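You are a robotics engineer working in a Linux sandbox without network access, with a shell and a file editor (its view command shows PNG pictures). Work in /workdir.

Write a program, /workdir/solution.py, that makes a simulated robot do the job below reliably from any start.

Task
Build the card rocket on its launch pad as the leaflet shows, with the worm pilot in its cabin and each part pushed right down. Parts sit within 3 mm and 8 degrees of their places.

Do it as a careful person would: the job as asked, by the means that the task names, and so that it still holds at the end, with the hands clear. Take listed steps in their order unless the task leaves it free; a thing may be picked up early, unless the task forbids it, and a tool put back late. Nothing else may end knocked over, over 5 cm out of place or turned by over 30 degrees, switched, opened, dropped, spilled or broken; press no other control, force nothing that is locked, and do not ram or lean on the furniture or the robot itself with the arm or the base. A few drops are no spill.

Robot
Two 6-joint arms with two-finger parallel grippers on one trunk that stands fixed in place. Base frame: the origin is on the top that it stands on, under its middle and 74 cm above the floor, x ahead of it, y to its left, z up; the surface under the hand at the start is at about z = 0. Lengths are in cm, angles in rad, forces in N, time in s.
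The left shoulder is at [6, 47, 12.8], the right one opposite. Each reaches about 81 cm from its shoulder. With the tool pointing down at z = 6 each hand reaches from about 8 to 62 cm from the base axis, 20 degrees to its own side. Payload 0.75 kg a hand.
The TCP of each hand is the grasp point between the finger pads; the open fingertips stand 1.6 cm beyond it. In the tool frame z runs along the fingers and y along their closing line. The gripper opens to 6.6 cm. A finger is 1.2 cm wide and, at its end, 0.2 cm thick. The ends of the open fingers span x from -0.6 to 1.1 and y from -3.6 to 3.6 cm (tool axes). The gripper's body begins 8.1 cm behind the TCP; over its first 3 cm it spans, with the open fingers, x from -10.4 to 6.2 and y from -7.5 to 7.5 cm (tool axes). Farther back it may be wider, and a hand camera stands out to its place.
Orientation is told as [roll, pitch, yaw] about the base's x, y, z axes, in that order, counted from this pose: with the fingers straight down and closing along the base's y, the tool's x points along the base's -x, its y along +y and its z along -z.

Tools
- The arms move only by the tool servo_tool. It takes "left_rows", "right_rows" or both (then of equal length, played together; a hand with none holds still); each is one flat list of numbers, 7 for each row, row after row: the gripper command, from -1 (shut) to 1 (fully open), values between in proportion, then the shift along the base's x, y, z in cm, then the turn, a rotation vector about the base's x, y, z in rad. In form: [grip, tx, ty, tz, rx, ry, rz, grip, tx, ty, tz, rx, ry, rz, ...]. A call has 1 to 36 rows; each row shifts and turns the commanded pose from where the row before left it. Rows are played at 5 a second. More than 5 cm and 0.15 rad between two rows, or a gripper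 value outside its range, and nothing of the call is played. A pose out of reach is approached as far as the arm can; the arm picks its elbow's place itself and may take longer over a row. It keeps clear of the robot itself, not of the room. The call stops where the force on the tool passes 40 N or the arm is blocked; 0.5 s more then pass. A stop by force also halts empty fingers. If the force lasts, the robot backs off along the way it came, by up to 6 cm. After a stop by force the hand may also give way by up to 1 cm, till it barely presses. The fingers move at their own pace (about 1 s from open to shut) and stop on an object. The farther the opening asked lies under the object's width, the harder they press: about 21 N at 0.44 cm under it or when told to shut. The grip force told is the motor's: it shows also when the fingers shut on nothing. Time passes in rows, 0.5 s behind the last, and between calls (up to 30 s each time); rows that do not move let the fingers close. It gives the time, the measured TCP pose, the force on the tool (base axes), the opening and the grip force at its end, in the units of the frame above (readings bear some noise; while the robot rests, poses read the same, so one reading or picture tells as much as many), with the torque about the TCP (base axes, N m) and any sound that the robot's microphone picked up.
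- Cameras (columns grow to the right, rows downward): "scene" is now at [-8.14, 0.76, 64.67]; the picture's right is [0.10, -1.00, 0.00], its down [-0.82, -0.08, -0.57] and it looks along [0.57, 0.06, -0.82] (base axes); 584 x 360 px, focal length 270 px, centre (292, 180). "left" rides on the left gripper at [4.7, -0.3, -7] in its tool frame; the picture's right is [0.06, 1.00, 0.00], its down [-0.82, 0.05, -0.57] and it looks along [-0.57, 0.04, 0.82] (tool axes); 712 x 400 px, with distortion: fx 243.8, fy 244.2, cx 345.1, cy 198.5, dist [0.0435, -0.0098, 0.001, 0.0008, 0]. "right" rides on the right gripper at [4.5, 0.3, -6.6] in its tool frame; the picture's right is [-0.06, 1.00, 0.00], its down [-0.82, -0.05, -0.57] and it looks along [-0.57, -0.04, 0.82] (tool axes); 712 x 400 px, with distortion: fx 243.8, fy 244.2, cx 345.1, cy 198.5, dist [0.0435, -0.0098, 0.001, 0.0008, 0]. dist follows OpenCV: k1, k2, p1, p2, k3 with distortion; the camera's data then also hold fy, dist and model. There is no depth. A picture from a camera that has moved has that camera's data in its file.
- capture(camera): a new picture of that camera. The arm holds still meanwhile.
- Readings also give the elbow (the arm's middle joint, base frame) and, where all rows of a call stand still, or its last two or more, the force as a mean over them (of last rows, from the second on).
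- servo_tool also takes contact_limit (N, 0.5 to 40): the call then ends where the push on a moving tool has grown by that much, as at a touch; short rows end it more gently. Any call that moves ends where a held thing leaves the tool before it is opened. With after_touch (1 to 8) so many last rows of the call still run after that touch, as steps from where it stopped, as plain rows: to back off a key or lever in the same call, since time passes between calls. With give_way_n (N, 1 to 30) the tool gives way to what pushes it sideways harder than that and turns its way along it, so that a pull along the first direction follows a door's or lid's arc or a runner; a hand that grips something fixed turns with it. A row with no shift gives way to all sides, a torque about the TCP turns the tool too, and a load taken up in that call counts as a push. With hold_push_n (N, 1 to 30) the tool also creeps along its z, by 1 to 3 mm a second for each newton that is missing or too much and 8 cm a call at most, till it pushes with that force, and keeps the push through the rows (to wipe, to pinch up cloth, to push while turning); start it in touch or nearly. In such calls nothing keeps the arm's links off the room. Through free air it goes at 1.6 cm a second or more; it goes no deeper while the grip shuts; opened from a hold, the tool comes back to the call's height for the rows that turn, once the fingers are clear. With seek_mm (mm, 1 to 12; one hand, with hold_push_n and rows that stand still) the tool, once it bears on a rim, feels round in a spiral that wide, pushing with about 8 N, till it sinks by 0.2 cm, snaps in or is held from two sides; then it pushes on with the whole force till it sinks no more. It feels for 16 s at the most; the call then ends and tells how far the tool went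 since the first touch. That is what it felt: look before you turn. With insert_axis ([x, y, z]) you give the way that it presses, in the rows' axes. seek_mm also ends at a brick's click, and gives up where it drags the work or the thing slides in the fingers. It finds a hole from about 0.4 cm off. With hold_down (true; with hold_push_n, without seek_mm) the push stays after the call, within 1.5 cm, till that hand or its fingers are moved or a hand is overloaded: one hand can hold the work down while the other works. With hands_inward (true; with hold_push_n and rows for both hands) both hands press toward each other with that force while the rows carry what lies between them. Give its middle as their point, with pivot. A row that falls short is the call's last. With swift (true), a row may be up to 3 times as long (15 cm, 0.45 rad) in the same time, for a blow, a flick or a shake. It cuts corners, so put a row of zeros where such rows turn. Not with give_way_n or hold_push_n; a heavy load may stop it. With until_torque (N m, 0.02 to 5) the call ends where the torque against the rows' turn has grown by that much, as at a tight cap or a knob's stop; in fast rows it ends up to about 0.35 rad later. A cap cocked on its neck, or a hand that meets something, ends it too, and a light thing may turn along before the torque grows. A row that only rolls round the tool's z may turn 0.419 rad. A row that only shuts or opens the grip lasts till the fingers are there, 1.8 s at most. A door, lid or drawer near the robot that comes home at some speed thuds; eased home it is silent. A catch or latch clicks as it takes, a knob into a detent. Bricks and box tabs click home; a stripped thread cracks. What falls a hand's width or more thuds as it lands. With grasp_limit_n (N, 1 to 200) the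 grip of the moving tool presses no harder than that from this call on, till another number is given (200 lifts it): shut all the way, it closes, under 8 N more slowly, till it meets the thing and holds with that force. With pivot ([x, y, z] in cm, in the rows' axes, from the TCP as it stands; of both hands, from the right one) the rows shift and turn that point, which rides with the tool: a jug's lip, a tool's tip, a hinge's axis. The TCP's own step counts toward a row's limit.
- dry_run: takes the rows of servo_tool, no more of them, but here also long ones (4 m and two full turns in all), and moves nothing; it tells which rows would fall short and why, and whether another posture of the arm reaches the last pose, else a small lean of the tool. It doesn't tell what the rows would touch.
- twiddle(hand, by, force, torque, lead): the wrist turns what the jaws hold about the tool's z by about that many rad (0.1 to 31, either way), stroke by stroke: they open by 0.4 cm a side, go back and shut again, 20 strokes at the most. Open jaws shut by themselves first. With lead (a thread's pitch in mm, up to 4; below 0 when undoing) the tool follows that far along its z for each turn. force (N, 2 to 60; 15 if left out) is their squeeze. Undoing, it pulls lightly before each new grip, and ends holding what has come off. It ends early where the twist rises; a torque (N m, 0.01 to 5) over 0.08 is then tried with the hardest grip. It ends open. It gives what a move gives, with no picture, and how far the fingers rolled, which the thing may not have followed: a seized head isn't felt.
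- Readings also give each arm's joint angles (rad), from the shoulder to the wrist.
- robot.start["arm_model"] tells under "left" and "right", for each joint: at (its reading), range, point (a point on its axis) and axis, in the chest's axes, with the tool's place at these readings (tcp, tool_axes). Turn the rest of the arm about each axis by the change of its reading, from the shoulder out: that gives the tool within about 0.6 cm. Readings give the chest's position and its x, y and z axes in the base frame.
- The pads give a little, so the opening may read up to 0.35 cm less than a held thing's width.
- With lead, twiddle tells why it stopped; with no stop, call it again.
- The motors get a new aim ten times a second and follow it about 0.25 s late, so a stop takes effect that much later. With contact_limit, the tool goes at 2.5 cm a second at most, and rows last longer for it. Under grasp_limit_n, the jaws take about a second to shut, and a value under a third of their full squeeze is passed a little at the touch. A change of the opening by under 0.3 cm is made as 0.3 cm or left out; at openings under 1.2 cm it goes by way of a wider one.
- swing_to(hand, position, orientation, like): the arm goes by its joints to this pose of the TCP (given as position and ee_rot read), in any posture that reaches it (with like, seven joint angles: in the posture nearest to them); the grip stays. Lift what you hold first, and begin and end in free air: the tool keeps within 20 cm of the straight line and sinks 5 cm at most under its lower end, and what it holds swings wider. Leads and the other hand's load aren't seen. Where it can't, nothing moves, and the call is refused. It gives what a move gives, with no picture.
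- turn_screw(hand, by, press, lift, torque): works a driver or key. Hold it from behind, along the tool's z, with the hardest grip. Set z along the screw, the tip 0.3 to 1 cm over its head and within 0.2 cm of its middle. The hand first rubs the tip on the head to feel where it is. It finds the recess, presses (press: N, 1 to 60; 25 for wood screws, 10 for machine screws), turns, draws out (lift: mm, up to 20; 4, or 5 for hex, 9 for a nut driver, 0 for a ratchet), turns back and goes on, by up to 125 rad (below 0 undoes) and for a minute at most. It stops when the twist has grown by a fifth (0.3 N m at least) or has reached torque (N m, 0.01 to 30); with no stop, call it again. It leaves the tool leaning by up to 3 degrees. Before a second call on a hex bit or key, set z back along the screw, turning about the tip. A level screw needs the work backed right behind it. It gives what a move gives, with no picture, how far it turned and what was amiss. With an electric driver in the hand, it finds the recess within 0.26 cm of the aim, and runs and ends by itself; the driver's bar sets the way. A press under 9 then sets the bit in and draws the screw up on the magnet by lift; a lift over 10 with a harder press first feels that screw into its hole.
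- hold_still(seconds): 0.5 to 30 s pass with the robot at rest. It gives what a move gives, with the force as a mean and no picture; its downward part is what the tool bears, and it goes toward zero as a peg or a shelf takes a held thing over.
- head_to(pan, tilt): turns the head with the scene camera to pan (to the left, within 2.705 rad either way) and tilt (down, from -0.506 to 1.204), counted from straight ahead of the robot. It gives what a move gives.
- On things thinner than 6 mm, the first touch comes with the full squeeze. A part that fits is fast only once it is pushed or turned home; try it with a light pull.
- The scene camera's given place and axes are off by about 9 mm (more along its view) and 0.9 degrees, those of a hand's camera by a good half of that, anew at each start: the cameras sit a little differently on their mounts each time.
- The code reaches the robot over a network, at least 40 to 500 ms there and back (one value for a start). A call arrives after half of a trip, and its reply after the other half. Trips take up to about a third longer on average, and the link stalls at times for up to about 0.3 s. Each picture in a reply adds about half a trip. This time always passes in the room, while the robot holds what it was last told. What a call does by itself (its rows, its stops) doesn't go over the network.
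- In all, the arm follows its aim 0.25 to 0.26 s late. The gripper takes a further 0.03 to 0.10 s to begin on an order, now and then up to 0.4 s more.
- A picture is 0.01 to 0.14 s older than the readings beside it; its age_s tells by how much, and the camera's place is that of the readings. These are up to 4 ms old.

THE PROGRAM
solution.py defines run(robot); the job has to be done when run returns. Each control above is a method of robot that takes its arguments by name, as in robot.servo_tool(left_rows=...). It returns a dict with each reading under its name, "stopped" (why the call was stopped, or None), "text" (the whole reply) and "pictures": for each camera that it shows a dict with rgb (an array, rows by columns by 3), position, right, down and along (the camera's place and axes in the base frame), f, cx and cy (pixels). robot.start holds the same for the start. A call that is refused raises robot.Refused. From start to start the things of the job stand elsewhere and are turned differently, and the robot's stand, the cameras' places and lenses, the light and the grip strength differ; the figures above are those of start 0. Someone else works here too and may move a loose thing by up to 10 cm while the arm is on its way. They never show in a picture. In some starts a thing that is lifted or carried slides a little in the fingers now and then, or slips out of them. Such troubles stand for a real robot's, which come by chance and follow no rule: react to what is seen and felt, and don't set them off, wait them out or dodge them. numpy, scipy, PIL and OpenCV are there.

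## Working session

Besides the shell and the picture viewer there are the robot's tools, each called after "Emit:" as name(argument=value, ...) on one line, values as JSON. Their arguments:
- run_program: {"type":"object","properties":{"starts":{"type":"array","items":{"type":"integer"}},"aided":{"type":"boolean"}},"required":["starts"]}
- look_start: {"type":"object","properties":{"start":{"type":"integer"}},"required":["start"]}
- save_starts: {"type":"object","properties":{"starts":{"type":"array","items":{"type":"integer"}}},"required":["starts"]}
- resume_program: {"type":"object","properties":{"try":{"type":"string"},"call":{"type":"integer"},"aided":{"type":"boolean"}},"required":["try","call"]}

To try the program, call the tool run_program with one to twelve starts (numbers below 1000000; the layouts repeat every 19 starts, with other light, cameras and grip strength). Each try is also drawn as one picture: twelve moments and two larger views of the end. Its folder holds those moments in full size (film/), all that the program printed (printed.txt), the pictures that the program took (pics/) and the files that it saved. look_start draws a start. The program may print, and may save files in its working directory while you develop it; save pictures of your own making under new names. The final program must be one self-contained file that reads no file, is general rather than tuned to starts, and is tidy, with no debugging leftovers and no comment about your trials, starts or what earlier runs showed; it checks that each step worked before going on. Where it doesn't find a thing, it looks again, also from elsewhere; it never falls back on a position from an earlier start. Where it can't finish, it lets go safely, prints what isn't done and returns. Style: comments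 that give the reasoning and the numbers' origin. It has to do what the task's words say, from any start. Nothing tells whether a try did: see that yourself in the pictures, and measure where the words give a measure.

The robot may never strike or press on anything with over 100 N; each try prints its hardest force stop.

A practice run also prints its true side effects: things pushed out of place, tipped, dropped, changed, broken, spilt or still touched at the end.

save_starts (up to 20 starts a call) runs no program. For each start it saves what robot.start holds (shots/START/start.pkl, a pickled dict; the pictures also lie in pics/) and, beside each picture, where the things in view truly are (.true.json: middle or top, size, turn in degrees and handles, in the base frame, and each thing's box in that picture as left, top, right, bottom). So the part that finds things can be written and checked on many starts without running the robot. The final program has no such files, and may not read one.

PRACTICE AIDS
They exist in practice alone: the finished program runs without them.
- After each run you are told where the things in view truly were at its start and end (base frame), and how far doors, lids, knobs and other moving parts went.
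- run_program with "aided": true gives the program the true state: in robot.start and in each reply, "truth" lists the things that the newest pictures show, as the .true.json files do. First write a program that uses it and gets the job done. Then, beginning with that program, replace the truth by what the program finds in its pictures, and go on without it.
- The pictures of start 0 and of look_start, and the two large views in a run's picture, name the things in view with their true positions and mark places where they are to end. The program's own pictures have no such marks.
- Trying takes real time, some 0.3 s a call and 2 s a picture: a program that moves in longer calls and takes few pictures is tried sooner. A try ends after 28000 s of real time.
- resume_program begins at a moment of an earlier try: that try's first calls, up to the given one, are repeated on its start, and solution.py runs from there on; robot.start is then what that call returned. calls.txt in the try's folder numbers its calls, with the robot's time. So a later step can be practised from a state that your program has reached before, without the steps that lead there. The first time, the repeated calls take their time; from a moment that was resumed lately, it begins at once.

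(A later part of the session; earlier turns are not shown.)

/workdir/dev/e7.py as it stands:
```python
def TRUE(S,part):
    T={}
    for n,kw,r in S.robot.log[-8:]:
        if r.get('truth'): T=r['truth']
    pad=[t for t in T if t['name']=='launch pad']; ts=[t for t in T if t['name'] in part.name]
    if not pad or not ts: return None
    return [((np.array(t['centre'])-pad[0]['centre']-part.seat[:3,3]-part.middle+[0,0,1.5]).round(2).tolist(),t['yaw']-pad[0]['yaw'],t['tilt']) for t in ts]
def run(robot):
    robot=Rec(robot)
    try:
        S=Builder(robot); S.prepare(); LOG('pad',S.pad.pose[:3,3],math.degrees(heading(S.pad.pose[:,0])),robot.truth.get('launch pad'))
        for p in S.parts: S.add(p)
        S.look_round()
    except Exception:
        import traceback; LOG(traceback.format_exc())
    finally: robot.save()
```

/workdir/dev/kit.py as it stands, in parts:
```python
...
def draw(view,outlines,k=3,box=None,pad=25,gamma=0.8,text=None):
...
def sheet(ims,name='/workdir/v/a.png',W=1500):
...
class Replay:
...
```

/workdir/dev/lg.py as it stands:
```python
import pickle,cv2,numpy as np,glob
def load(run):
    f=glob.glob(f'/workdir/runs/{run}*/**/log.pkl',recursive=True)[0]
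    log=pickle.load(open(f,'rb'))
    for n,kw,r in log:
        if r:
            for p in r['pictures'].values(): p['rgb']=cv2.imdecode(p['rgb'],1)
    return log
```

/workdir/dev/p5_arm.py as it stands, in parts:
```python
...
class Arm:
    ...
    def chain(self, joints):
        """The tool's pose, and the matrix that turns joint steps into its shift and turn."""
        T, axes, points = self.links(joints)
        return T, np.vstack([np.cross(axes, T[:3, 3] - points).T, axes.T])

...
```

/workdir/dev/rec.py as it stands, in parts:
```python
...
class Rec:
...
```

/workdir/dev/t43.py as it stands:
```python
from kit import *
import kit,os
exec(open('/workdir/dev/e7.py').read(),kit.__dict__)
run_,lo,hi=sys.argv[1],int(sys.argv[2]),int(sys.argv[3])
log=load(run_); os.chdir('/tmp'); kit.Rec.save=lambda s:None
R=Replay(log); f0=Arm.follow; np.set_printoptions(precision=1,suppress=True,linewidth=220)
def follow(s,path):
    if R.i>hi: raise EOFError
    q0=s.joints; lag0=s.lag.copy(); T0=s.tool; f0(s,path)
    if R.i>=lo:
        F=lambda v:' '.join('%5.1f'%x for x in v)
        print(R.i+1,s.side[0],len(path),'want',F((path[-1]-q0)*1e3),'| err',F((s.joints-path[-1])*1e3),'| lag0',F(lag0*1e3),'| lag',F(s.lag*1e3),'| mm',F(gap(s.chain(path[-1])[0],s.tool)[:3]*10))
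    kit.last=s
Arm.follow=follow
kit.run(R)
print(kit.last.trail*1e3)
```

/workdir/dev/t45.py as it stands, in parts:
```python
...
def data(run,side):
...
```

```bash
cd /workdir/runs; grep -E "placed|TROUBLE|NOT|Error" 018_start*/out.txt | cut -c1-200; grep -v -E "spot|sight|fingers|there|spin" 018_start2/out.txt | cut -c1-210 | sed -n 8,75p
```

```text
018_start0/out.txt:[76] placed red fin card 0.819 [ 0.031 -0.058 -0.043] 0.698 -0.018 [([0.0, 0.0, 0.0], 0.0, 0), ([-13.4, -8.1, -1.8], 0.0, 0)]
018_start0/out.txt:[202] TROUBLE the orange fin card does not go in
018_start1/out.txt:[79] placed red fin card 0.777 [ 0.072 -0.04  -0.01 ] 0.622 -0.017 [([0.0, -0.1, 0.0], -180.0, 1), ([-13.2, -10.1, -1.8], -223.0, 0)]
018_start1/out.txt:[139] placed orange fin card 0.752 [-0.017  0.014  0.009] 0.169 0.083 [([-0.1, -0.1, 0.0], -180.0, 1), ([-0.1, 0.0, 0.0], -270.0, 0)]
018_start1/out.txt:[237] placed slit tube 0.914 [ 0.011  0.035 -0.015] 0.049 0.026 [([0.0, 0.0, 0.0], -90.0, 0)]
018_start1/out.txt:[282] placed cabin deck 0.808 [ 0.045 -0.005 -0.042] 0.14 0.0 [([0.1, 0.0, -0.05], -209.0, 0)]
018_start1/out.txt:[320] placed worm pilot 0.716 [-0.008 -0.035 -0.097] 1.733 -1.48 [([0.1, -0.1, 0.0], -186.0, 0)]
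018_start1/out.txt:[371] placed cabin tube 0.955 [-0.007  0.065 -0.034] 0.334 0.16 [([-0.1, 0.0, -0.0], 1.0, 0)]
018_start1/out.txt:[419] placed nose cone 0.994 [ 0.048  0.005 -0.052] 0.196 0.0 [([0.0, -0.1, 0.0], -162.0, 0)]
018_start2/out.txt:[118] TROUBLE the red fin card does not go in
018_start3/out.txt:[81] placed red fin card 0.789 [ 0.014  0.046 -0.059] 0.924 -0.027 [([0.0, 0.1, 0.0], 0.0, 0), ([-13.8, -7.4, -1.8], 0.0, 0)]
018_start3/out.txt:[191] placed orange fin card 0.662 [-0.003  0.04  -0.034] 0.512 -0.1 [([0.0, 0.0, 0.0], 0.0, 0), ([0.0, 0.0, 0.0], 271.0, 0)]
018_start3/out.txt:[242] placed slit tube 0.848 [ 0.042  0.045 -0.032] 0.411 0.318 [([0.0, 0.1, 0.0], 90.0, 0)]
018_start3/out.txt:[296] placed cabin deck 0.815 [ 0.034  0.006 -0.067] 0.675 0.0 [([0.1, 0.0, -0.05], -86.0, 0)]
018_start3/out.txt:[356] placed worm pilot 0.495 [-0.005 -0.008 -0.122] 1.777 -2.346 [([0.0, 0.1, 0.0], -8.0, 0)]
018_start3/out.txt:[356] NOT SEATED
018_start3/out.txt:[402] placed cabin tube 0.881 [ 0.052 -0.038 -0.062] 0.212 0.336 [([0.0, 0.2, -0.0], 0.0, 0)]
018_start3/out.txt:[453] placed nose cone 0.934 [ 0.069 -0.032 -0.089] 0.579 0.0 [([0.0, 0.1, 0.0], 155.0, 0)]
018_start4/out.txt:[95] placed red fin card 0.838 [ 0.    -0.02  -0.072] 0.436 -0.17 [([0.0, 0.0, 0.0], 0.0, 0), ([-13.6, -7.6, -1.8], 0.0, 0)]
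018_start4/out.txt:[191] placed orange fin card 0.749 [-0.019 -0.021 -0.015] 0.217 0.007 [([0.0, 0.0, 0.0], 0.0, 0), ([0.0, 0.0, 0.0], 270.0, 0)]
018_start4/out.txt:[199] TROUBLE the slit tube cannot be taken where it lies
018_start4/out.txt:[206] TROUBLE the slit tube cannot be taken where it lies
018_start4/out.txt:[213] TROUBLE the slit tube cannot be taken where it lies
018_start4/out.txt:[220] TROUBLE the slit tube cannot be taken where it lies
018_start5/out.txt:[88] placed red fin card 0.814 [-0.002 -0.02  -0.003] 0.348 0.034 [([0.0, 0.0, 0.0], -180.0, 0), ([-14.9, -4.1, -1.8], -256.0, 0)]
018_start5/out.txt:[194] placed orange fin card 0.623 [-0.033 -0.011  0.013] 0.836 -0.259 [([0.0, 0.0, 0.0], -180.0, 0), ([0.0, 0.0, 0.0], -270.0, 0)]
018_start5/out.txt:[254] placed slit tube 0.922 [ 0.032 -0.041 -0.012] 0.222 -0.03 [([0.0, 0.0, 0.0], -90.0, 0)]
018_start5/out.txt:[302] placed cabin deck 0.861 [ 0.014  0.056 -0.026] 0.099 0.0 [([0.1, 0.0, -0.05], -254.0, 0)]
018_start5/out.txt:[358] placed worm pilot 0.586 [-0.059  0.039 -0.052] 0.391 1.349 [([0.0, 0.1, 0.0], -175.0, 0)]
018_start5/out.txt:[426] placed cabin tube 0.933 [ 0.03  -0.004 -0.027] 0.534 0.468 [([-0.1, 0.1, -0.0], -270.0, 0)]
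018_start5/out.txt:[477] placed nose cone 0.995 [ 0.001  0.012 -0.015] 0.273 0.0 [([-0.1, 0.1, 0.0], -1.0, 0)]
[40] inspect red fin card 0.893 [25.325  5.524  3.657] 1.137
[40] plan red fin card right 0.027 room 2.016 take [-0.017  0.208 -0.978] put [ 0.001  0.199 -0.98 ] [-0.003 -0.98  -0.199] 48 1
[44] hover 0.754 [-0.043 -0.01   0.047 -0.001 -0.014 -0.   ]
[46] settled [ 0.009  0.06  -0.015] [ 0.003  0.006 -0.003]
[47] took [-0.059  0.186  0.474] 0.25
[56] measure 0.91/406 0.96/189 0.91/406 0.96/189 0.95/113 0.53/73 pad [-0.039  0.057 -0.042 -0.002  0.002 -0.002] part [ 0.009  0.161 -0.24  -0.018  0.    -0.   ] side [ 0.023  0.09  -0.088]
[56] measure 0.91/402 0.95/190 0.91/402 0.95/190 0.94/115 0.56/71 pad [-0.039  0.057 -0.043 -0.002  0.001 -0.002] part [0.006 0.088 0.314 0.017 0.001 0.001] side [ 0.008  0.094 -0.093]
[56] measure 0.91/376 0.96/192 0.91/376 0.96/192 0.84/117 0.47/80 pad [-0.038  0.057 -0.042 -0.002  0.002 -0.002] part [-0.02   0.378 -0.189  0.085  0.004 -0.01 ] side [ 0.074  0.089 -0.092]
[56] measure 0.91/425 0.92/197 0.91/425 0.92/197 0.80/112 0.45/56 pad [-0.04   0.057 -0.042 -0.002  0.001 -0.002] part [ 0.013 -0.233 -0.159 -0.097 -0.003  0.004] side [-0.029  0.093 -0.086]
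[56] measure 0.91/376 0.94/191 0.91/376 0.94/191 0.94/118 0.43/72 pad [-0.04   0.057 -0.043 -0.002  0.001 -0.002] part [ 0.     0.274 -0.575 -0.009 -0.002  0.   ] side [-0.001  0.093 -0.089]
[56] off [-0.248 -0.645 -4.048] [-0.047  0.006 -0.005]
[60] settled [0.028 0.018 0.468] [ 0.013 -0.008 -0.005]
[62] measure 0.98/328 0.96/181 0.98/328 0.96/181 0.90/112 0.78/77 pad [ 0.013 -0.003  0.014 -0.002 -0.001  0.001] part [ 0.012  0.011  0.011 -0.005 -0.001 -0.002] side [-0.038  0.123 -0.1  ]
[62] off [ 0.027  0.008 -1.63 ] [ 0.017 -0.008 -0.002]
[65] settled [ 0.007 -0.016 -0.065] [ 0.001 -0.007  0.003]
[67] measure 0.97/381 0.92/182 0.97/381 0.92/182 0.96/115 0.86/78 pad [-0.033  0.003 -0.026 -0.     0.     0.   ] part [-0.016 -0.078  0.064 -0.022  0.002 -0.   ] side [-0.072  0.128 -0.124]
[67] off [-0.009  0.065 -1.405] [ 0.023 -0.009  0.004]
[68] push 0.371 [-0.058 -0.008 -1.575] [ 0.02  -0.008  0.004] [-0.9 -1.8 -3.1]
[69] push 0.593 [-0.145 -0.103 -1.598] [ 0.016 -0.004  0.005] [3.2 5.7 0.4]
[70] push 0.424 [-0.095 -0.032 -1.228] [ 0.017 -0.005  0.006] [7.5 9.  1.4]
[71] push 0.452 [-0.087  0.006 -1.057] [ 0.017 -0.004  0.007] [8.  8.7 0.1]
[72] push 0.459 [-0.076  0.025 -0.864] [ 0.016 -0.004  0.008] [7.  9.3 0.9]
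[73] push 0.341 [-0.014  0.107 -0.545] [ 0.018 -0.003  0.007] [ 9.5 11.   0.3]
[74] push 0.52 [-0.003  0.115 -0.425] [ 0.017 -0.003  0.008] [8.8 8.7 1.5]
[75] push 0.783 [-0.032 -0.044 -0.388] [0.012 0.001 0.008] [7.  7.3 1.2]
[78] measure 0.99/331 0.98/182 0.99/331 0.98/182 0.71/113 0.69/72 pad [-0.032 -0.013  0.011 -0.    -0.    -0.001] part [ 0.03   0.01  -0.024  0.001 -0.007  0.001] side [-0.063  0.11  -0.126]
[78] measure 0.98/333 0.97/181 0.98/333 0.97/181 0.69/111 0.64/80 pad [-0.031 -0.014  0.012  0.     0.001 -0.001] part [ 0.033 -0.135  0.297  0.002 -0.003  0.002] side [-0.044  0.109 -0.125]
[78] measure 0.99/334 0.98/180 0.99/334 0.98/180 0.73/116 0.84/87 pad [-0.029 -0.014  0.012  0.     0.001 -0.001] part [-0.058  0.192  0.147  0.007  0.009 -0.01 ] side [-0.037  0.109 -0.126]
[78] off [ 0.12   0.541 -1.788] [ 0.264 -0.016  0.014]
[86] settled [ 0.058 -0.012  0.003] [-0.028  0.007  0.007]
[88] measure 0.99/438 0.93/185 0.99/438 0.93/185 0.83/117 0.59/54 pad [ 0.005 -0.026  0.041 -0.    -0.001 -0.   ] part [ 0.065  0.247 -0.061  0.071 -0.016  0.009] side [-0.015  0.106 -0.075]
[88] measure 0.99/437 0.92/184 0.99/437 0.92/184 0.93/91 0.54/56 pad [ 0.008 -0.026  0.042 -0.     0.    -0.   ] part [ 0.066 -0.014  0.233  0.087 -0.014  0.01 ] side [ 0.015  0.104 -0.076]
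[88] measure 1.00/436 0.90/184 1.00/436 0.90/184 0.81/117 0.54/67 pad [ 0.011 -0.027  0.042 -0.     0.001 -0.   ] part [ 0.057  0.478  0.081  0.114 -0.018  0.005] side [ 0.068  0.1   -0.081]
[88] measure 0.96/490 0.94/186 0.96/490 0.94/186 0.95/94 0.78/45 pad [-0.001 -0.025  0.04  -0.    -0.002 -0.   ] part [ 0.07  -0.295 -0.292 -0.078 -0.018  0.008] side [-0.073  0.108 -0.074]
[88] off [-0.016 -0.478 -1.123] [-0.201  0.022 -0.008]
[97] settled [-0.016 -0.041  0.22 ] [0.008 0.003 0.002]
[99] measure 0.99/359 0.93/186 0.99/359 0.93/186 0.97/116 0.91/78 pad [ 0.04   0.015 -0.044  0.    -0.001 -0.   ] part [-0.073 -0.201  0.05  -0.031  0.017 -0.007] side [-0.04   0.124 -0.115]
[99] off [ 0.096  0.174 -1.124] [ 0.039 -0.015  0.009]
[103] settled [-0.019  0.01  -0.037] [-0.004  0.005  0.004]
[105] measure 0.95/424 0.94/187 0.95/424 0.94/187 0.96/117 0.68/62 pad [-0.035  0.016  0.002  0.     0.001 -0.   ] part [ 0.066  0.106 -0.007  0.02  -0.016  0.002] side [-0.018  0.128 -0.12 ]
[105] measure 0.98/424 0.94/185 0.98/424 0.94/185 0.96/112 0.60/72 pad [-0.006  0.015  0.007  0.001  0.01   0.003] part [ 0.074 -0.111  0.226 -0.002 -0.012 -0.001] side [ 0.035  0.123 -0.107]
[105] measure 0.99/424 0.92/183 0.99/424 0.92/183 0.94/116 0.59/74 pad [-0.005  0.014  0.008  0.001  0.011  0.003] part [ 0.077  0.597 -0.085  0.045 -0.014 -0.004] side [ 0.078  0.123 -0.11 ]
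[105] measure 0.95/422 0.95/184 0.95/422 0.95/184 0.95/113 0.67/54 pad [-0.036  0.016  0.002  0.     0.     0.   ] part [ 0.064 -0.409 -0.11  -0.128 -0.014 -0.001] side [-0.077  0.131 -0.119]
[105] measure 0.98/423 0.95/188 0.98/423 0.95/188 0.95/114 0.70/66 pad [-0.009  0.015  0.006  0.001  0.009  0.003] part [ 0.083  0.143 -0.539 -0.002 -0.016 -0.002] side [ 0.007  0.126 -0.11 ]
[105] off [-0.118 -0.081 -1.279] [-0.024  0.022  0.002]
[112] settled [0.042 0.04  0.212] [-0.007  0.01   0.003]
[114] measure 0.99/365 0.90/186 0.99/365 0.90/186 0.95/115 0.75/69 pad [-0.01  -0.005  0.013 -0.     0.001  0.   ] part [-0.056 -0.241 -0.096 -0.01   0.014  0.   ] side [-0.068  0.141 -0.085]
[114] off [ 0.09   0.277 -0.93 ] [ 0.002 -0.003  0.003]
[118] settled [ 0.01  -0.054  0.081] [ 0.004 -0.005 -0.   ]
[118] TROUBLE the red fin card does not go in
[118] Traceback (most recent call last):
  File "solution.py", line 1670, in run
    for p in S.parts: S.add(p)
                      ~~~~~^^^
  File "solution.py", line 1620, in add
    self.insert(arm, place @ grasp)
    ~~~~~~~~~~~^^^^^^^^^^^^^^^^^^^^
  File "solution.py", line 1595, in insert
    raise Trouble(f"the {part.name} does not go in")
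<run_path>.Trouble: the red fin card does not go in
```

```bash
cd /workdir/dev; cat > rp.py <<'EOF'
"rp.py RUN [calls...] : replay a log through the present pieces; draw the fits made at these calls"
from kit import *
import kit,traceback
exec(open('/workdir/dev/e7.py').read(),kit.__dict__)
import os; os.chdir('/tmp')
log=load(sys.argv[1]); kit.Rec.save=lambda s:None
calls=[int(c) for c in sys.argv[2:]]; R=Replay(log); ims=[]
K=float(os.environ.get('K',2.5))
def DEBUG(fit):
    if R.i+1 in calls:
        for v in dict.fromkeys(p[0] for p in fit.pairs):
            O=[o for o,p in zip(fit.outlines,fit.pairs) if p[0] is v]
            pts=O[-1].at
            box=None if not len(pts) else np.r_[np.maximum(pts.min(0)-45,0),np.minimum(pts.max(0)+45,v.size)].astype(int)
            ims.append(draw(v,O,k=K,box=box,text=str(R.i+1)))
        if R.i+1==max(calls): sheet(ims); raise SystemExit
kit.DEBUG=DEBUG
kit.run(R)
EOF
time python3 rp.py 018_start2 56 67 78 105
```

```text
real	0m12.294s
user	0m16.714s
sys	0m0.276s
```

View /workdir/v/a.png

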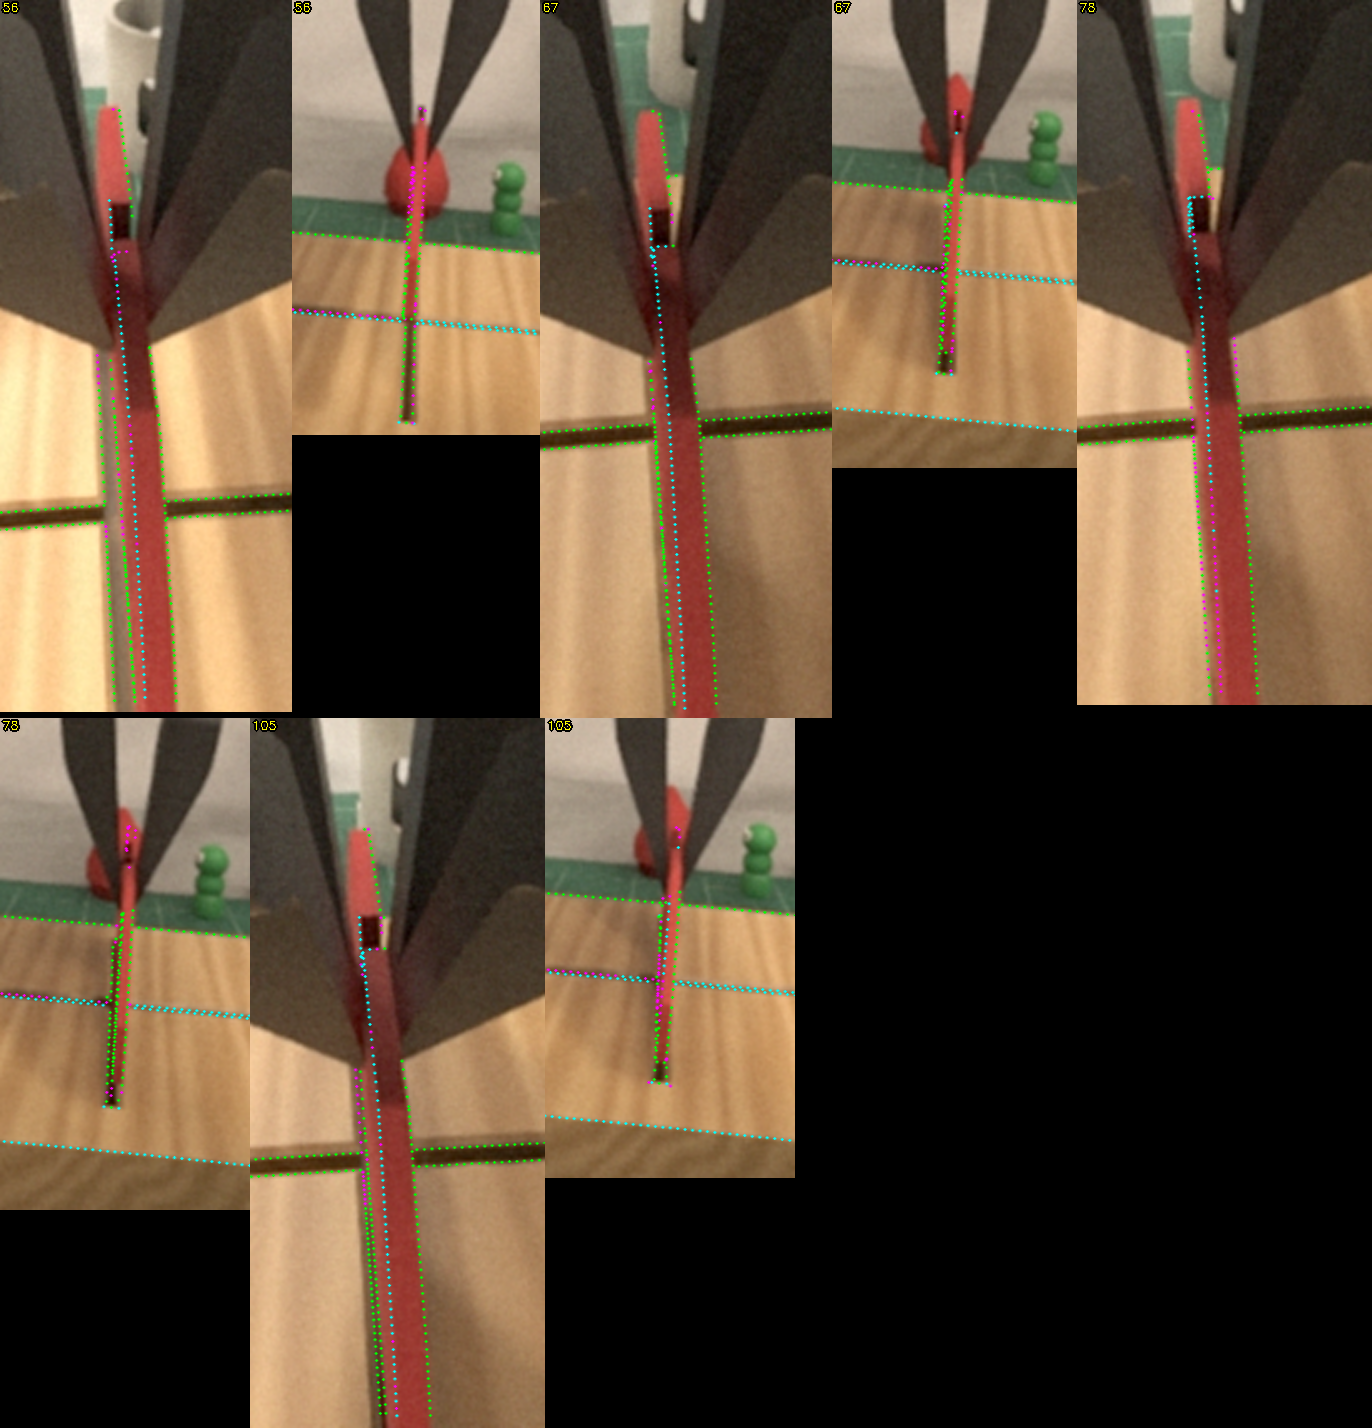

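```bash
cd /workdir/runs; grep -v -E "spot|sight|fingers|there|spin" 018_start0/out.txt | cut -c1-210 | awk -F'[][]' '$2>=77 && $2<=160' | awk '!/measure/ || !seen[$1]++'
```

```text
[82] inspect orange fin card 0.837 [20.057 -8.368  3.691] 0.735
[84] inspect orange fin card 0.818 [20.011 -8.377  3.713] 0.228
[84] plan orange fin card right 0.058 room 2.131 take [ 0.001  0.096 -0.995] put [ 0.098  0.003 -0.995] [-0.995 -0.016 -0.098] 138 1
[87] hover 0.944 [-0.042 -0.01   0.007 -0.    -0.004  0.   ]
[93] settled [-0.045 -0.061  0.681] [ 0.017 -0.     0.001]
[94] took [-0.081 -0.052  0.726] 0.23
[103] measure 0.95/249 0.86/258 0.93/80 0.95/56 0.82/101 1.00/169 pad [-0.006 -0.032  0.033 -0.004  0.001  0.   ] part [ 0.045 -0.01  -0.081 -0.002 -0.004 -0.002] side [ 0.027 -0.035 -0.071]
[103] off [-0.134  0.17  -6.694] [0.049 0.027 0.006]
[108] settled [ 0.005 -0.002  1.193] [ 0.024 -0.013 -0.004]
[110] measure 0.98/262 0.82/261 0.91/43 0.92/49 0.91/96 0.96/170 pad [ 0.057  0.018 -0.027  0.    -0.     0.002] part [ 0.068  0.023 -0.004  0.005 -0.006  0.002] side [ 0.052 -0.021 -0.096]
[110] off [-0.006 -0.008 -4.83 ] [ 0.018 -0.007 -0.004]
[111] push 0.248 [-0.007 -0.018 -4.878] [ 0.018 -0.006 -0.004] [1.5 3.4 1.2]
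[112] push 0.359 [-0.074 -0.08  -4.789] [ 0.014 -0.005 -0.003] [4.4 8.1 2.5]
[113] push 0.116 [-0.015 -0.    -4.346] [ 0.017 -0.007 -0.004] [4.2 9.4 2.6]
[114] push 0.198 [-0.011 -0.021 -4.128] [ 0.017 -0.007 -0.005] [3.9 8.9 2.9]
[115] push 0.237 [ 0.004  0.03  -3.867] [ 0.018 -0.006 -0.004] [4.4 8.9 2.8]
[116] push 0.169 [-0.006  0.035 -3.499] [ 0.016 -0.006 -0.004] [3.6 7.3 2.1]
[117] push 0.4 [-0.055 -0.049 -3.43 ] [ 0.012 -0.004 -0.003] [1.6 4.9 1.6]
[118] push 0.391 [-0.025 -0.029 -3.121] [ 0.013 -0.004 -0.003] [3.6 6.5 2.1]
[119] push 0.288 [ 0.021  0.079 -2.718] [ 0.015 -0.005 -0.003] [3.4 5.5 1.2]
[120] push 0.541 [-0.004  0.015 -2.671] [ 0.012 -0.004 -0.003] [2.9 3.3 1.7]
[121] push 0.672 [-0.002 -0.078 -2.502] [ 0.008 -0.002 -0.004] [3.2 5.  1.6]
[122] push 0.571 [ 0.016  0.051 -2.101] [ 0.011 -0.003 -0.003] [3.3 6.1 1.8]
[123] push 0.774 [-0.012 -0.025 -2.004] [ 0.007 -0.002 -0.003] [3.4 4.6 1.3]
[126] measure 0.96/275 0.88/259 0.98/44 0.94/49 0.89/97 0.99/172 pad [-0.002  0.006 -0.002 -0.001 -0.001 -0.   ] part [-0.    -0.007  0.008 -0.002  0.001 -0.   ] side [ 0.041 -0.023 -0.105]
[126] off [ 0.02   0.054 -5.197] [ 0.021 -0.007  0.004]
[127] push 0.361 [ 0.002 -0.05  -5.359] [ 0.018 -0.005  0.002] [-3.  -7.2 -2.1]
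[128] push 0.582 [-0.013 -0.089 -5.379] [ 0.016 -0.004  0.002] [0.9 1.3 0.4]
[129] push 0.593 [-0.042 -0.114 -5.19 ] [ 0.015 -0.004  0.002] [3.1 6.7 2.8]
[130] push 0.33 [ 0.016  0.016 -4.727] [ 0.02  -0.006  0.001] [4.1 8.7 2.2]
[131] push 0.27 [ 0.025 -0.    -4.467] [ 0.019 -0.006  0.   ] [3.7 7.2 2. ]
[132] push 0.521 [-0.031 -0.059 -4.419] [ 0.016 -0.004  0.   ] [3.1 7.5 1.9]
[133] push 0.403 [ 0.011 -0.018 -4.   ] [ 0.017 -0.004 -0.001] [3.4 7.4 2.6]
[134] push 0.413 [ 0.012  0.005 -3.711] [ 0.017 -0.004 -0.001] [3.7 6.9 2. ]
[135] push 0.561 [-0.    -0.045 -3.559] [ 0.014 -0.003 -0.002] [2.6 4.9 1.6]
[136] push 0.401 [ 0.031  0.033 -3.098] [ 0.016 -0.004 -0.003] [2.8 7.  2.5]
[137] push 0.382 [ 0.063  0.074 -2.78 ] [ 0.017 -0.004 -0.004] [3.  7.  2.1]
[138] push 0.393 [ 0.063  0.093 -2.49 ] [ 0.017 -0.004 -0.004] [4.  6.4 1.5]
[139] push 0.442 [ 0.061  0.095 -2.24 ] [ 0.015 -0.004 -0.004] [3.5 8.3 2. ]
[140] push 0.615 [ 0.073  0.076 -2.112] [ 0.014 -0.003 -0.006] [2.8 5.7 2.6]
[141] push 0.723 [ 0.035  0.033 -1.921] [ 0.011 -0.002 -0.006] [2.7 5.2 2. ]
[144] measure 0.92/268 0.88/259 0.96/48 0.90/52 0.92/92 0.98/171 pad [ 0.002 -0.003  0.022 -0.     0.    -0.   ] part [ 0.     0.02   0.002  0.006 -0.001  0.001] side [ 0.071  0.037 -0.088]
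[144] off [ 0.012  0.069 -5.217] [ 0.016 -0.005  0.   ]
[145] push 0.412 [-0.033 -0.03  -5.429] [ 0.012 -0.004  0.   ] [-3.8 -7.5 -3.7]
[146] push 0.644 [-0.049 -0.077 -5.461] [ 0.01  -0.003  0.   ] [1.7 5.1 1.7]
[147] push 0.453 [-0.031 -0.054 -5.071] [ 0.011 -0.002 -0.001] [3.1 7.2 2.2]
[148] push 0.24 [ 0.035  0.1   -4.657] [ 0.017 -0.006 -0.002] [4.3 8.3 1.8]
[149] push 0.381 [-0.01   0.015 -4.598] [ 0.013 -0.004 -0.002] [2.9 7.9 2.4]
[150] push 0.562 [-0.028 -0.025 -4.579] [ 0.011 -0.003 -0.003] [2.1 1.9 0.5]
[151] push 0.542 [-0.039 -0.06  -4.359] [ 0.009 -0.002 -0.002] [3.3 6.5 2.4]
[152] push 0.53 [ 0.028  0.001 -4.047] [ 0.012 -0.004 -0.003] [3.5 7.3 2.9]
[153] push 0.422 [ 0.006  0.013 -3.64 ] [ 0.011 -0.003 -0.004] [2.3 6.8 2.2]
[154] push 0.383 [ 0.015  0.028 -3.3  ] [ 0.011 -0.003 -0.005] [3.  6.1 2. ]
[155] push 0.441 [ 0.034  0.048 -3.059] [ 0.011 -0.003 -0.006] [3.3 7.2 2.5]
[156] push 0.613 [-0.003 -0.001 -2.93 ] [ 0.008 -0.001 -0.004] [3.  5.7 1.7]
[157] push 0.654 [ 0.016 -0.002 -2.671] [ 0.007 -0.001 -0.004] [2.8 5.5 3. ]
[158] push 0.473 [ 0.054  0.094 -2.19 ] [ 0.009 -0.003 -0.003] [3.5 6.7 2.3]
[159] push 0.724 [ 0.027  0.036 -2.141] [ 0.006 -0.001 -0.004] [2.9 4.7 2.5]
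```

```bash
cd /workdir/dev; python3 - <<'EOF'
import sys; sys.argv=['x']
from t45 import *
F=lambda v:' '.join('%6.1f'%x for x in v)
a,DD=data('018_start0','right'); log=load('018_start0')
for i,q,lag,d,mv,g,n in DD:
    if 84<=i<=112:
        T,J=a.chain(q); rows=np.reshape(log[i-1][1]['right_rows'],(-1,7))
        print(i,'%2d'%n,'cmd',F(rows[:,1:4].sum(0)*10),'moved',F((J@mv)[:3]*10),'| lag',F(lag*1e3),'| cart',F((J@lag)[:3]*10),'| F',F(log[i-1][2]['right_wrist_force']))
EOF
cd ../runs; python3 - <<'EOF'
import re,glob,numpy as np
for f in sorted(glob.glob('018_start[135]/out.txt')):
    out=[]
    for l in open(f):
        if ' push ' in l:
            v=[float(x) for x in re.findall(r'-?\d+\.\d*',l)]; out.append('%.2f/%.1f/%.0f'%(-v[3],v[0],v[-1]))
        elif out: print(' '.join(out[-7:])); out=[]
        if 'placed' in l: print('   ',l[:40])
EOF
```

```text
85  3 cmd    0.0    0.0    0.0 moved    0.5    1.1    0.6 | lag    8.1   18.3  -10.3  -23.8  -12.8   21.6 | cart    2.3    4.9   -3.1 | F   -1.3   -4.1    1.0
86  3 cmd    2.8   -9.9    0.5 moved    1.2  -10.3    3.9 | lag    8.4   14.6   -8.2  -23.6  -13.0   12.3 | cart    2.7    4.1   -3.2 | F   -3.1   -6.2   -3.1
88  3 cmd   -2.5    0.6  -43.5 moved   -2.2    1.9  -38.5 | lag   10.8   13.1   10.9  -31.1  -29.2   27.2 | cart    1.5    0.9   -7.9 | F    0.1    1.2    3.3
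89  3 cmd    0.1    2.0  -18.9 moved    0.2   -0.1  -19.7 | lag   10.9   16.6    2.3  -27.2  -23.7   28.7 | cart    1.1    2.4   -6.8 | F    0.3    0.6    3.4
90  1 cmd   -0.0    2.7   -0.0 moved   -0.2   -0.4   -3.3 | lag   12.7   17.4  -11.2  -25.8  -14.7   30.2 | cart    1.3    5.5   -3.5 | F   -2.6   -7.2    0.5
91  1 cmd    0.1    3.1   -0.0 moved   -0.9    3.5   -0.0 | lag    9.9   17.6  -11.9  -25.9  -13.6   25.7 | cart    2.2    5.1   -3.5 | F   -2.4   -7.5   -0.8
92  1 cmd    1.1   -0.4   -0.0 moved    0.1    0.4   -0.3 | lag    6.9   15.7  -10.1  -25.7  -14.1   22.6 | cart    3.2    4.3   -3.3 | F   -2.9   -5.4    0.4
93  1 cmd    1.0   -0.8    0.0 moved    1.4   -0.2    0.3 | lag    7.2   14.3   -7.0  -25.0  -15.5   20.9 | cart    2.7    3.7   -3.5 | F   -3.3   -7.5   -0.3
94  3 cmd    0.0    0.0    0.0 moved    0.4   -0.0   -0.5 | lag    7.9   11.7   -4.7  -24.5  -18.2   22.6 | cart    2.4    3.8   -3.1 | F   -1.1   -0.4    3.0
95  1 cmd    0.2   -0.4   -1.0 moved    0.0    0.0    0.0 | lag    7.9   11.7   -0.6  -26.7  -24.2   23.6 | cart    2.6    3.4   -4.1 | F   -0.2   -1.7    6.4
96  5 cmd    1.5    1.2   40.3 moved    1.8   -1.3   26.4 | lag   12.2  -20.6   -4.9  -28.9  -14.4   27.5 | cart    2.1    5.0    9.8 | F    0.0    0.3   -5.7
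100 16 cmd  111.5   94.4   44.1 moved   96.8   38.6   38.5 | lag   -0.6   14.3  -12.4    4.4    8.1   -1.4 | cart   -0.1    1.0   -4.0 | F    0.7    1.6    2.8
104  1 cmd   -0.2   -0.4   -3.9 moved   -2.7   -0.3  -23.2 | lag   -4.8  -20.8  -14.7    4.6    9.9  -12.3 | cart    2.1    0.4   15.5 | F    5.8   12.5    1.2
105  1 cmd    2.8    0.6    0.1 moved    0.4   -0.4   -1.1 | lag   -6.9  -11.8  -34.3    1.8   20.2   -5.8 | cart    4.5    1.5   16.6 | F   -1.1   -1.6   -3.2
106  1 cmd    2.5    0.8    0.1 moved    3.4   -0.4    4.8 | lag   -4.5   -2.4  -35.2    2.5   17.4   -6.3 | cart    3.5    2.6   11.9 | F   -2.5   -5.8   -3.7
107  1 cmd   -1.1    1.1    0.0 moved    0.4   -0.0    1.0 | lag   -1.5    0.7  -37.5    3.2   18.5   -3.5 | cart    2.0    3.6   10.9 | F   -0.3   -2.0   -2.4
108  1 cmd   -1.5    1.0    0.0 moved   -1.6    0.9    0.5 | lag   -1.5    2.2  -38.5    3.2   19.0    0.2 | cart    2.1    3.7   10.4 | F   -0.5   -2.9   -2.4
111  1 cmd   -0.0    0.0   -2.0 moved   -0.0    0.1    0.5 | lag   -1.5    2.9  -31.4    3.2   12.1    0.7 | cart    2.1    3.6    8.0 | F    1.5    3.4    1.2
112  1 cmd   -0.0   -0.1   -2.0 moved    0.6    0.5   -0.9 | lag   -1.1    2.4  -27.0    3.2   11.9    0.7 | cart    1.4    2.9    6.9 | F    4.4    8.1    2.5
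0.62/0.2/2 0.40/0.2/3 0.14/0.2/3 0.01/0.4/12
    [79] placed red fin card 0.777 [ 0.072 -
1.83/0.5/3 1.58/0.6/3 1.30/0.6/4 1.04/0.6/3 0.76/0.7/4 0.40/0.6/4 0.06/0.6/4
    [139] placed orange fin card 0.752 [-0.0
3.80/0.3/-4 3.89/0.6/-2 3.95/0.9/3
2.76/0.2/2 2.77/0.4/0 2.81/0.7/3 2.69/0.8/3
1.93/0.3/4 1.84/0.5/3 1.36/0.3/3 1.13/0.4/3 1.04/0.6/4 0.69/0.6/4 0.54/0.7/3
1.60/0.3/4 1.23/0.2/4 0.80/0.0/5 0.71/0.3/3 0.49/0.3/3 0.21/0.4/2 0.04/0.5/8
    [237] placed slit tube 0.914 [ 0.011  0.
1.50/0.3/3 1.28/0.3/2 0.99/0.2/4 0.73/0.3/3 0.49/0.3/4 0.31/0.4/4 0.09/0.5/4
    [282] placed cabin deck 0.808 [ 0.045 -0
0.81/0.5/1 0.57/0.4/4 0.14/0.3/4 -0.06/0.4/6
    [320] placed worm pilot 0.716 [-0.008 -0
1.30/0.2/4 1.08/0.2/4 0.87/0.2/4 0.85/0.4/6 0.84/0.6/5 0.83/0.8/7
1.41/0.2/0 1.09/0.1/4 0.82/0.1/8 0.02/-0.0/9 0.06/0.0/8 -0.04/0.2/9 -0.09/0.5/10
    [371] placed cabin tube 0.955 [-0.007  0
0.53/0.0/4 0.29/0.1/5 0.05/0.1/5 -0.01/0.4/6 -0.03/0.6/8
    [419] placed nose cone 0.994 [ 0.048  0.
1.17/0.0/4 0.00/0.0/4 0.69/0.1/5 0.52/0.1/3 0.20/0.1/4 0.02/0.2/10 0.02/0.5/15
    [81] placed red fin card 0.789 [ 0.014  
-0.02/0.0/2 4.55/0.2/1 4.55/0.4/2 4.42/0.4/2 4.14/0.5/1 4.05/0.7/3 3.84/0.8/3
5.32/0.4/-5 5.35/0.6/1 5.00/0.4/2 4.70/0.4/1 4.59/0.4/0 4.50/0.6/1 4.45/0.7/1
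4.74/0.2/2 4.62/0.3/3 4.47/0.3/2 4.27/0.4/2 4.17/0.6/2 3.90/0.7/3 3.77/0.8/2
1.40/0.3/4 1.12/0.3/5 0.84/0.3/4 0.55/0.3/4 0.26/0.3/5 -0.03/0.3/6 -0.06/0.6/15
    [191] placed orange fin card 0.662 [-0.0
1.35/0.2/3 1.01/0.2/4 0.62/0.1/3 0.49/0.3/3 0.18/0.3/4 -0.05/0.3/3 -0.08/0.6/6
    [242] placed slit tube 0.848 [ 0.042  0.
1.32/0.2/2 1.12/0.2/2 1.00/0.3/2 0.77/0.4/2 0.58/0.5/3 0.26/0.5/2 0.12/0.6/2
    [296] placed cabin deck 0.815 [ 0.034  0
0.51/0.1/4 0.16/0.1/3 0.07/0.3/5 0.05/0.6/8
    [356] placed worm pilot 0.495 [-0.005 -0
1.30/0.3/0 1.34/0.5/3 0.66/0.0/5 -0.01/-0.0/6 0.11/0.1/6 -0.17/0.1/6 -0.32/0.3/8
    [402] placed cabin tube 0.881 [ 0.052 -0
0.02/0.0/4 1.10/0.2/4 0.72/0.0/4 0.56/0.1/4 0.26/0.1/4 0.07/0.3/5 -0.03/0.5/7
    [453] placed nose cone 0.934 [ 0.069 -0.
0.85/0.2/0 0.75/0.4/3 0.42/0.2/3 0.30/0.4/4 0.29/0.7/6 0.29/1.0/7
    [88] placed red fin card 0.814 [-0.002 -
4.75/0.2/2 4.76/0.4/2 4.39/0.2/1 4.29/0.4/2 4.04/0.5/1 3.94/0.7/1 3.78/0.8/3
2.50/0.6/4 2.23/0.6/4 1.89/0.6/4 1.59/0.6/4 1.23/0.5/2 1.00/0.6/3 0.84/0.7/5
1.60/0.4/3 1.30/0.4/3 0.98/0.4/3 0.77/0.5/5 0.41/0.4/4 0.17/0.5/3 0.00/0.6/9
    [194] placed orange fin card 0.623 [-0.0
0.01/0.0/3 2.97/0.2/-1 3.00/0.4/1 3.03/0.6/2 2.71/0.5/4 2.57/0.6/9 2.55/0.9/8
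1.35/0.3/4 1.11/0.4/3 0.72/0.3/2 0.61/0.5/3 0.33/0.5/4 -0.07/0.4/7 -0.11/0.7/9
    [254] placed slit tube 0.922 [ 0.032 -0.
1.36/0.3/3 0.97/0.1/4 0.81/0.2/4 0.56/0.3/4 0.15/0.2/3 0.04/0.4/3 0.01/0.6/11
    [302] placed cabin deck 0.861 [ 0.014  0
0.85/0.1/3 0.58/0.0/3 0.00/0.1/3 0.04/0.1/4 -0.04/0.3/5 -0.07/0.6/6
    [358] placed worm pilot 0.586 [-0.059  0
0.71/0.2/5 0.71/0.5/6 0.68/0.8/6
-0.00/-0.1/5 0.69/0.2/9 0.34/0.1/8 -0.10/0.0/9 -0.23/0.2/10
    [426] placed cabin tube 0.933 [ 0.03  -0
1.36/0.0/7 0.00/0.0/7 0.00/0.0/5 -0.00/0.0/5 0.04/0.1/6 0.01/0.3/7 -0.00/0.6/7
    [477] placed nose cone 0.995 [ 0.001  0.
```

```bash
cd /workdir/dev; python3 - <<'EOF'
import sys; sys.argv=['x']
from kit import *
log=load('018_start0')
for i in range(95,112):
    n,kw,r=log[i-1]
    print(i,n,[k for k in kw],r.get('time'),r.get('right_position'),r.get('right_ee_rot'),r.get('stopped'),{k:np.round(p['position'],2) for k,p in r['pictures'].items()})
for i in (100,104): print(np.reshape(log[i-1][1]['right_rows'],(-1,7))); print(log[i-1][2]['text'])
EOF
```

```text
95 servo_tool ['right_rows'] 171.9 [20.14, -9.74, 5.48] [-0.026, -0.089, 1.649] None {}
96 servo_tool ['right_rows'] 173.8 [20.35, -9.78, 8.1] [-0.027, -0.087, 1.646] None {}
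97 capture ['camera'] None None None None {'right': array([ 20.29, -14.86,  14.43])}
98 servo_tool ['left_rows'] 176.5 [20.42, -9.74, 8.28] [-0.027, -0.089, 1.644] None {}
99 servo_tool ['left_rows'] 180.4 [20.48, -9.69, 8.4] [-0.03, -0.093, 1.644] None {}
100 servo_tool ['right_rows'] 184.7 [31.7, 0.05, 13.91] [-0.039, -0.122, 0.073] None {}
101 capture ['camera'] None None None None {'right': array([26.42,  0.15, 19.95])}
102 capture ['camera'] None None None None {'right': array([26.42,  0.14, 19.93])}
103 capture ['camera'] None None None None {'left': array([38.72, 17.98, 16.01])}
104 servo_tool ['right_rows'] 187.7 [31.47, 0.09, 11.57] [-0.017, -0.08, 0.072] None {}
105 servo_tool ['right_rows'] 188.8 [31.51, 0.05, 11.46] [-0.017, -0.079, 0.08] None {}
106 servo_tool ['right_rows'] 189.9 [31.85, 0.01, 11.94] [-0.012, -0.082, 0.077] None {}
107 servo_tool ['right_rows'] 191.0 [31.89, 0.01, 12.04] [-0.011, -0.084, 0.077] None {}
108 servo_tool ['right_rows'] 192.1 [31.73, 0.1, 12.09] [-0.01, -0.084, 0.081] None {}
109 capture ['camera'] None None None None {'right': array([26.72,  0.01, 18.36])}
110 capture ['camera'] None None None None {'left': array([38.74, 17.91, 16.01])}
111 servo_tool ['right_rows'] 194.4 [31.73, 0.11, 12.14] [-0.01, -0.084, 0.081] None {}
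[[-1.     0.422  1.52   1.943  0.065 -0.025  0.004]
 [-1.     0.     0.     0.     0.    -0.    -0.   ]
 [-1.     1.169  0.812 -0.988 -0.042  0.026 -0.132]
 [-1.     0.981  1.049  0.592 -0.001  0.008 -0.128]
 [-1.     0.982  0.978  0.571 -0.     0.007 -0.129]
 [-1.     0.98   0.906  0.549  0.001  0.006 -0.13 ]
 [-1.     0.975  0.833  0.526  0.002  0.005 -0.13 ]
 [-1.     0.967  0.759  0.503  0.002  0.004 -0.131]
 [-1.     0.955  0.685  0.479  0.003  0.003 -0.132]
 [-1.     0.94   0.609  0.454  0.004  0.002 -0.133]
 [-1.     0.921  0.533  0.428  0.005  0.001 -0.133]
 [-1.     0.9    0.457  0.402  0.006 -0.    -0.134]
 [-1.     0.875  0.38   0.375  0.007 -0.001 -0.135]
 [-1.     0.847  0.303  0.347  0.008 -0.002 -0.136]
 [-1.     0.     0.     0.    -0.     0.     0.   ]
 [-1.    -0.763 -0.387 -1.769 -0.044  0.022  0.009]]
time: 184.7
left_position: [37.17, 9.82, 14.99]
left_ee_rot: [-0.075, -0.855, -1.726]
left_wrist_force: [-5.1, 2.7, 0.5]
left_torque: [0.07, 0.06, -0.14]
left_opening: 6.59
left_gripper_force: 0.0
left_joint angles: [0.574, 0.283, 0.0, 1.696, 0.956, 1.072, -1.634]
left_elbow: [17.81, 39.39, 39.99]
right_position: [31.7, 0.05, 13.91]
right_ee_rot: [-0.039, -0.122, 0.073]
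right_wrist_force: [0.7, 1.6, 2.8]
right_torque: [-0.1, 0.1, -0.01]
right_opening: 0.23
right_gripper_force: 11.0
right_joint angles: [1.117, 0.656, 0.0, 0.888, -0.124, 1.569, 1.044]
right_elbow: [16.09, -26.31, 33.01]
right joints allow a turn about the tool's z of: [1.92, -4.014]
chest position: [-0.0, 0.02, 12.78]
chest axes: [[1.0, 0.0, 0.0], [0.0, 1.0, 0.0], [0.0, 0.0, 1.0]]
head pan, tilt: [0.096, 0.965]
[[-1.    -0.022 -0.042 -0.387  0.049  0.026  0.007]]
time: 187.7
left_position: [37.19, 9.78, 15.01]
left_ee_rot: [-0.073, -0.855, -1.728]
left_wrist_force: [-3.4, 2.0, 1.3]
left_torque: [0.1, 0.07, -0.13]
left_opening: 6.59
left_gripper_force: 0.0
left_joint angles: [0.574, 0.283, 0.0, 1.695, 0.956, 1.072, -1.634]
left_elbow: [17.81, 39.29, 39.91]
right_position: [31.47, 0.09, 11.57]
right_ee_rot: [-0.017, -0.08, 0.072]
right_wrist_force: [5.8, 12.5, 1.2]
right_torque: [-0.14, 0.06, -0.01]
right_opening: 0.23
right_gripper_force: 11.3
right_joint angles: [1.105, 0.656, 0.0, 0.962, -0.079, 1.497, 1.038]
right_elbow: [16.39, -26.41, 32.91]
right joints allow a turn about the tool's z of: [1.92, -4.014]
chest position: [-0.0, 0.02, 12.78]
chest axes: [[1.0, 0.0, 0.0], [0.0, 1.0, 0.0], [0.0, 0.0, 1.0]]
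head pan, tilt: [0.096, 0.965]
```

```bash
cd /workdir/dev; sed -i '/kit.last.trail/d' t43.py; python3 t43.py 018_start0 83 112
```

```text
86 r 3 want -17.1  80.9 -149.8   5.3 266.8 -374.5 | err  -7.8  10.7   1.2  15.0   1.6  -7.5 | lag0   5.2   8.6  -8.0 -24.6  -4.2  22.7 | lag   4.8   8.3  -8.2 -11.0   1.4   3.5 | mm   0.0  -0.7  -4.4
88 r 3 want  15.4  50.1  61.1 -17.7 -126.3  11.6 | err  -2.4  12.9  -6.0   5.8  12.4 -11.3 | lag0   4.8   8.3  -8.2 -11.0   1.4   3.5 | lag   5.4   6.1  13.0  -9.8 -15.4  15.3 | mm  -0.5  -0.9  -3.5
89 r 3 want   4.1  19.7  25.8  -4.7 -64.8  10.7 | err  -0.1  10.2   7.7  -5.5  -5.1   1.0 | lag0   5.4   6.1  13.0  -9.8 -15.4  15.3 | lag   3.1   8.8  -0.7   1.5   2.1   3.0 | mm  -0.0  -2.6  -6.0
96 r 5 want  -0.0 -47.2 -45.9  -1.7  93.0   3.2 | err  -4.2   8.3   2.5  -1.7  -8.7  -0.8 | lag0   0.2   4.0  -3.5   2.0   1.5  -2.0 | lag   4.4 -27.3  -9.5  -1.6  11.7   4.8 | mm   2.0  -0.2  -3.8
99 l 14 want  -2.4 681.0 -199.9 960.2 -453.3 -1703.1 | err -11.5  11.9   4.4  10.6   9.4   1.7 | lag0 -18.0  -1.5  39.4  15.5 -30.4 -10.3 | lag   8.5   7.1 -11.4  -6.6 -12.4  -5.7 | mm   1.7   3.1  -5.3
100 r 16 want -88.7 437.4 -918.6 -112.3 503.3 1491.9 | err   9.4  39.8 -42.9 -27.3  43.2   8.5 | lag0   4.4 -27.3  -9.5  -1.6  11.7   4.8 | lag  -6.4 -20.8  49.9  23.3 -40.2  -4.5 | mm   0.6   0.1  -7.7
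104 r 1 want -17.4 -33.9  70.3  46.7 -70.0 -17.2 | err   4.5  34.4   3.7  -0.8  -2.7  10.6 | lag0  -6.4 -20.8  49.9  23.3 -40.2  -4.5 | lag  -7.5 -53.4   3.3   4.8  -0.3 -14.6 | mm  -2.2   0.8 -19.4
```

```bash
cd /workdir/dev; ls ../shots | tr '\n' ' '; cat t39.py; python3 - <<'EOF'
import json,glob
for s in (4,8,10):
    f=glob.glob(f'/workdir/shots/{s}/pics/*scene*.true.json')[0]; d=json.load(open(f))
    for t in (d if isinstance(d,list) else d.get('things',d)):
        if isinstance(t,dict) and t.get('tilt',0)>30: print(s,t)
EOF
```

```text
0 1 10 11 12 13 14 15 16 17 18 2 3 4 5 6 7 8 9 from kit import *
import kit
class R0: pass
quiet=len(sys.argv)<2
if quiet: kit.LOG=lambda *a:None
names={'red fin card':0,'orange fin card':1}
def cases():
    for s in range(19):
        st=pickle.load(open(f'/workdir/shots/{s}/start.pkl','rb'))
        T=json.load(open(glob.glob(f'/workdir/shots/{s}/pics/*scene*.true.json')[0])); T=T if isinstance(T,list) else T.get('things',T)
        yield f's{s}',st,st['pictures']['scene'],T
    for s in (0,3,8,10,16,17):
        log=load(f'013_start{s}'); r=log[3][2]
        yield f'p{s}',log[0][2],r['pictures']['scene'],r['truth']
for name,st,pic,T in cases():
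    if not quiet and name not in sys.argv[1:]: continue
    r=R0(); r.start=st; S=Survey(r); v=View(pic); t0=time.time()
    S.find_board(v); S.update(v)
    pad=[t for t in T if t['name']=='launch pad'][0]; d=S.pad.centre-pad['centre']
    row=[]
    for p in S.parts:
        ts=[t for t in T if t['name'] in p.name]
        if p.pose is None: row.append('NONE' if ts else 'hid'); continue
        if not ts: row.append('??'); continue
        t=min(ts,key=lambda t:length(p.centre-d-t['centre'])); e=length(p.centre-d-t['centre'])
        row.append(f"{e:.1f}{'!!!' if e>2 else ''}/{math.degrees(tilt_of(p.pose)):.0f}({t['tilt']})")
    print(name,'%.1fs'%(time.time()-t0),*row)
4 {'name': 'slit tube', 'centre': [9.5, 7.5, 2.4], 'size': [4.8, 4.8, 7.2], 'yaw': -2.0, 'tilt': 90, 'foot_top_z': [0.0, 4.8], 'box': [241, 240, 265, 279]}
8 {'name': 'worm pilot', 'centre': [16.7, -26.4, 1.1], 'size': [2.3, 2.3, 5.0], 'yaw': -11.0, 'tilt': 88, 'foot_top_z': [-0.3, 2.5], 'box': [368, 201, 388, 210]}
10 {'name': 'nose cone', 'centre': [2.7, -16.4, 2.0], 'size': [4.8, 4.8, 6.6], 'yaw': 72.0, 'tilt': 108, 'foot_top_z': [-2.2, 6.2], 'box': [325, 220, 343, 246]}
```

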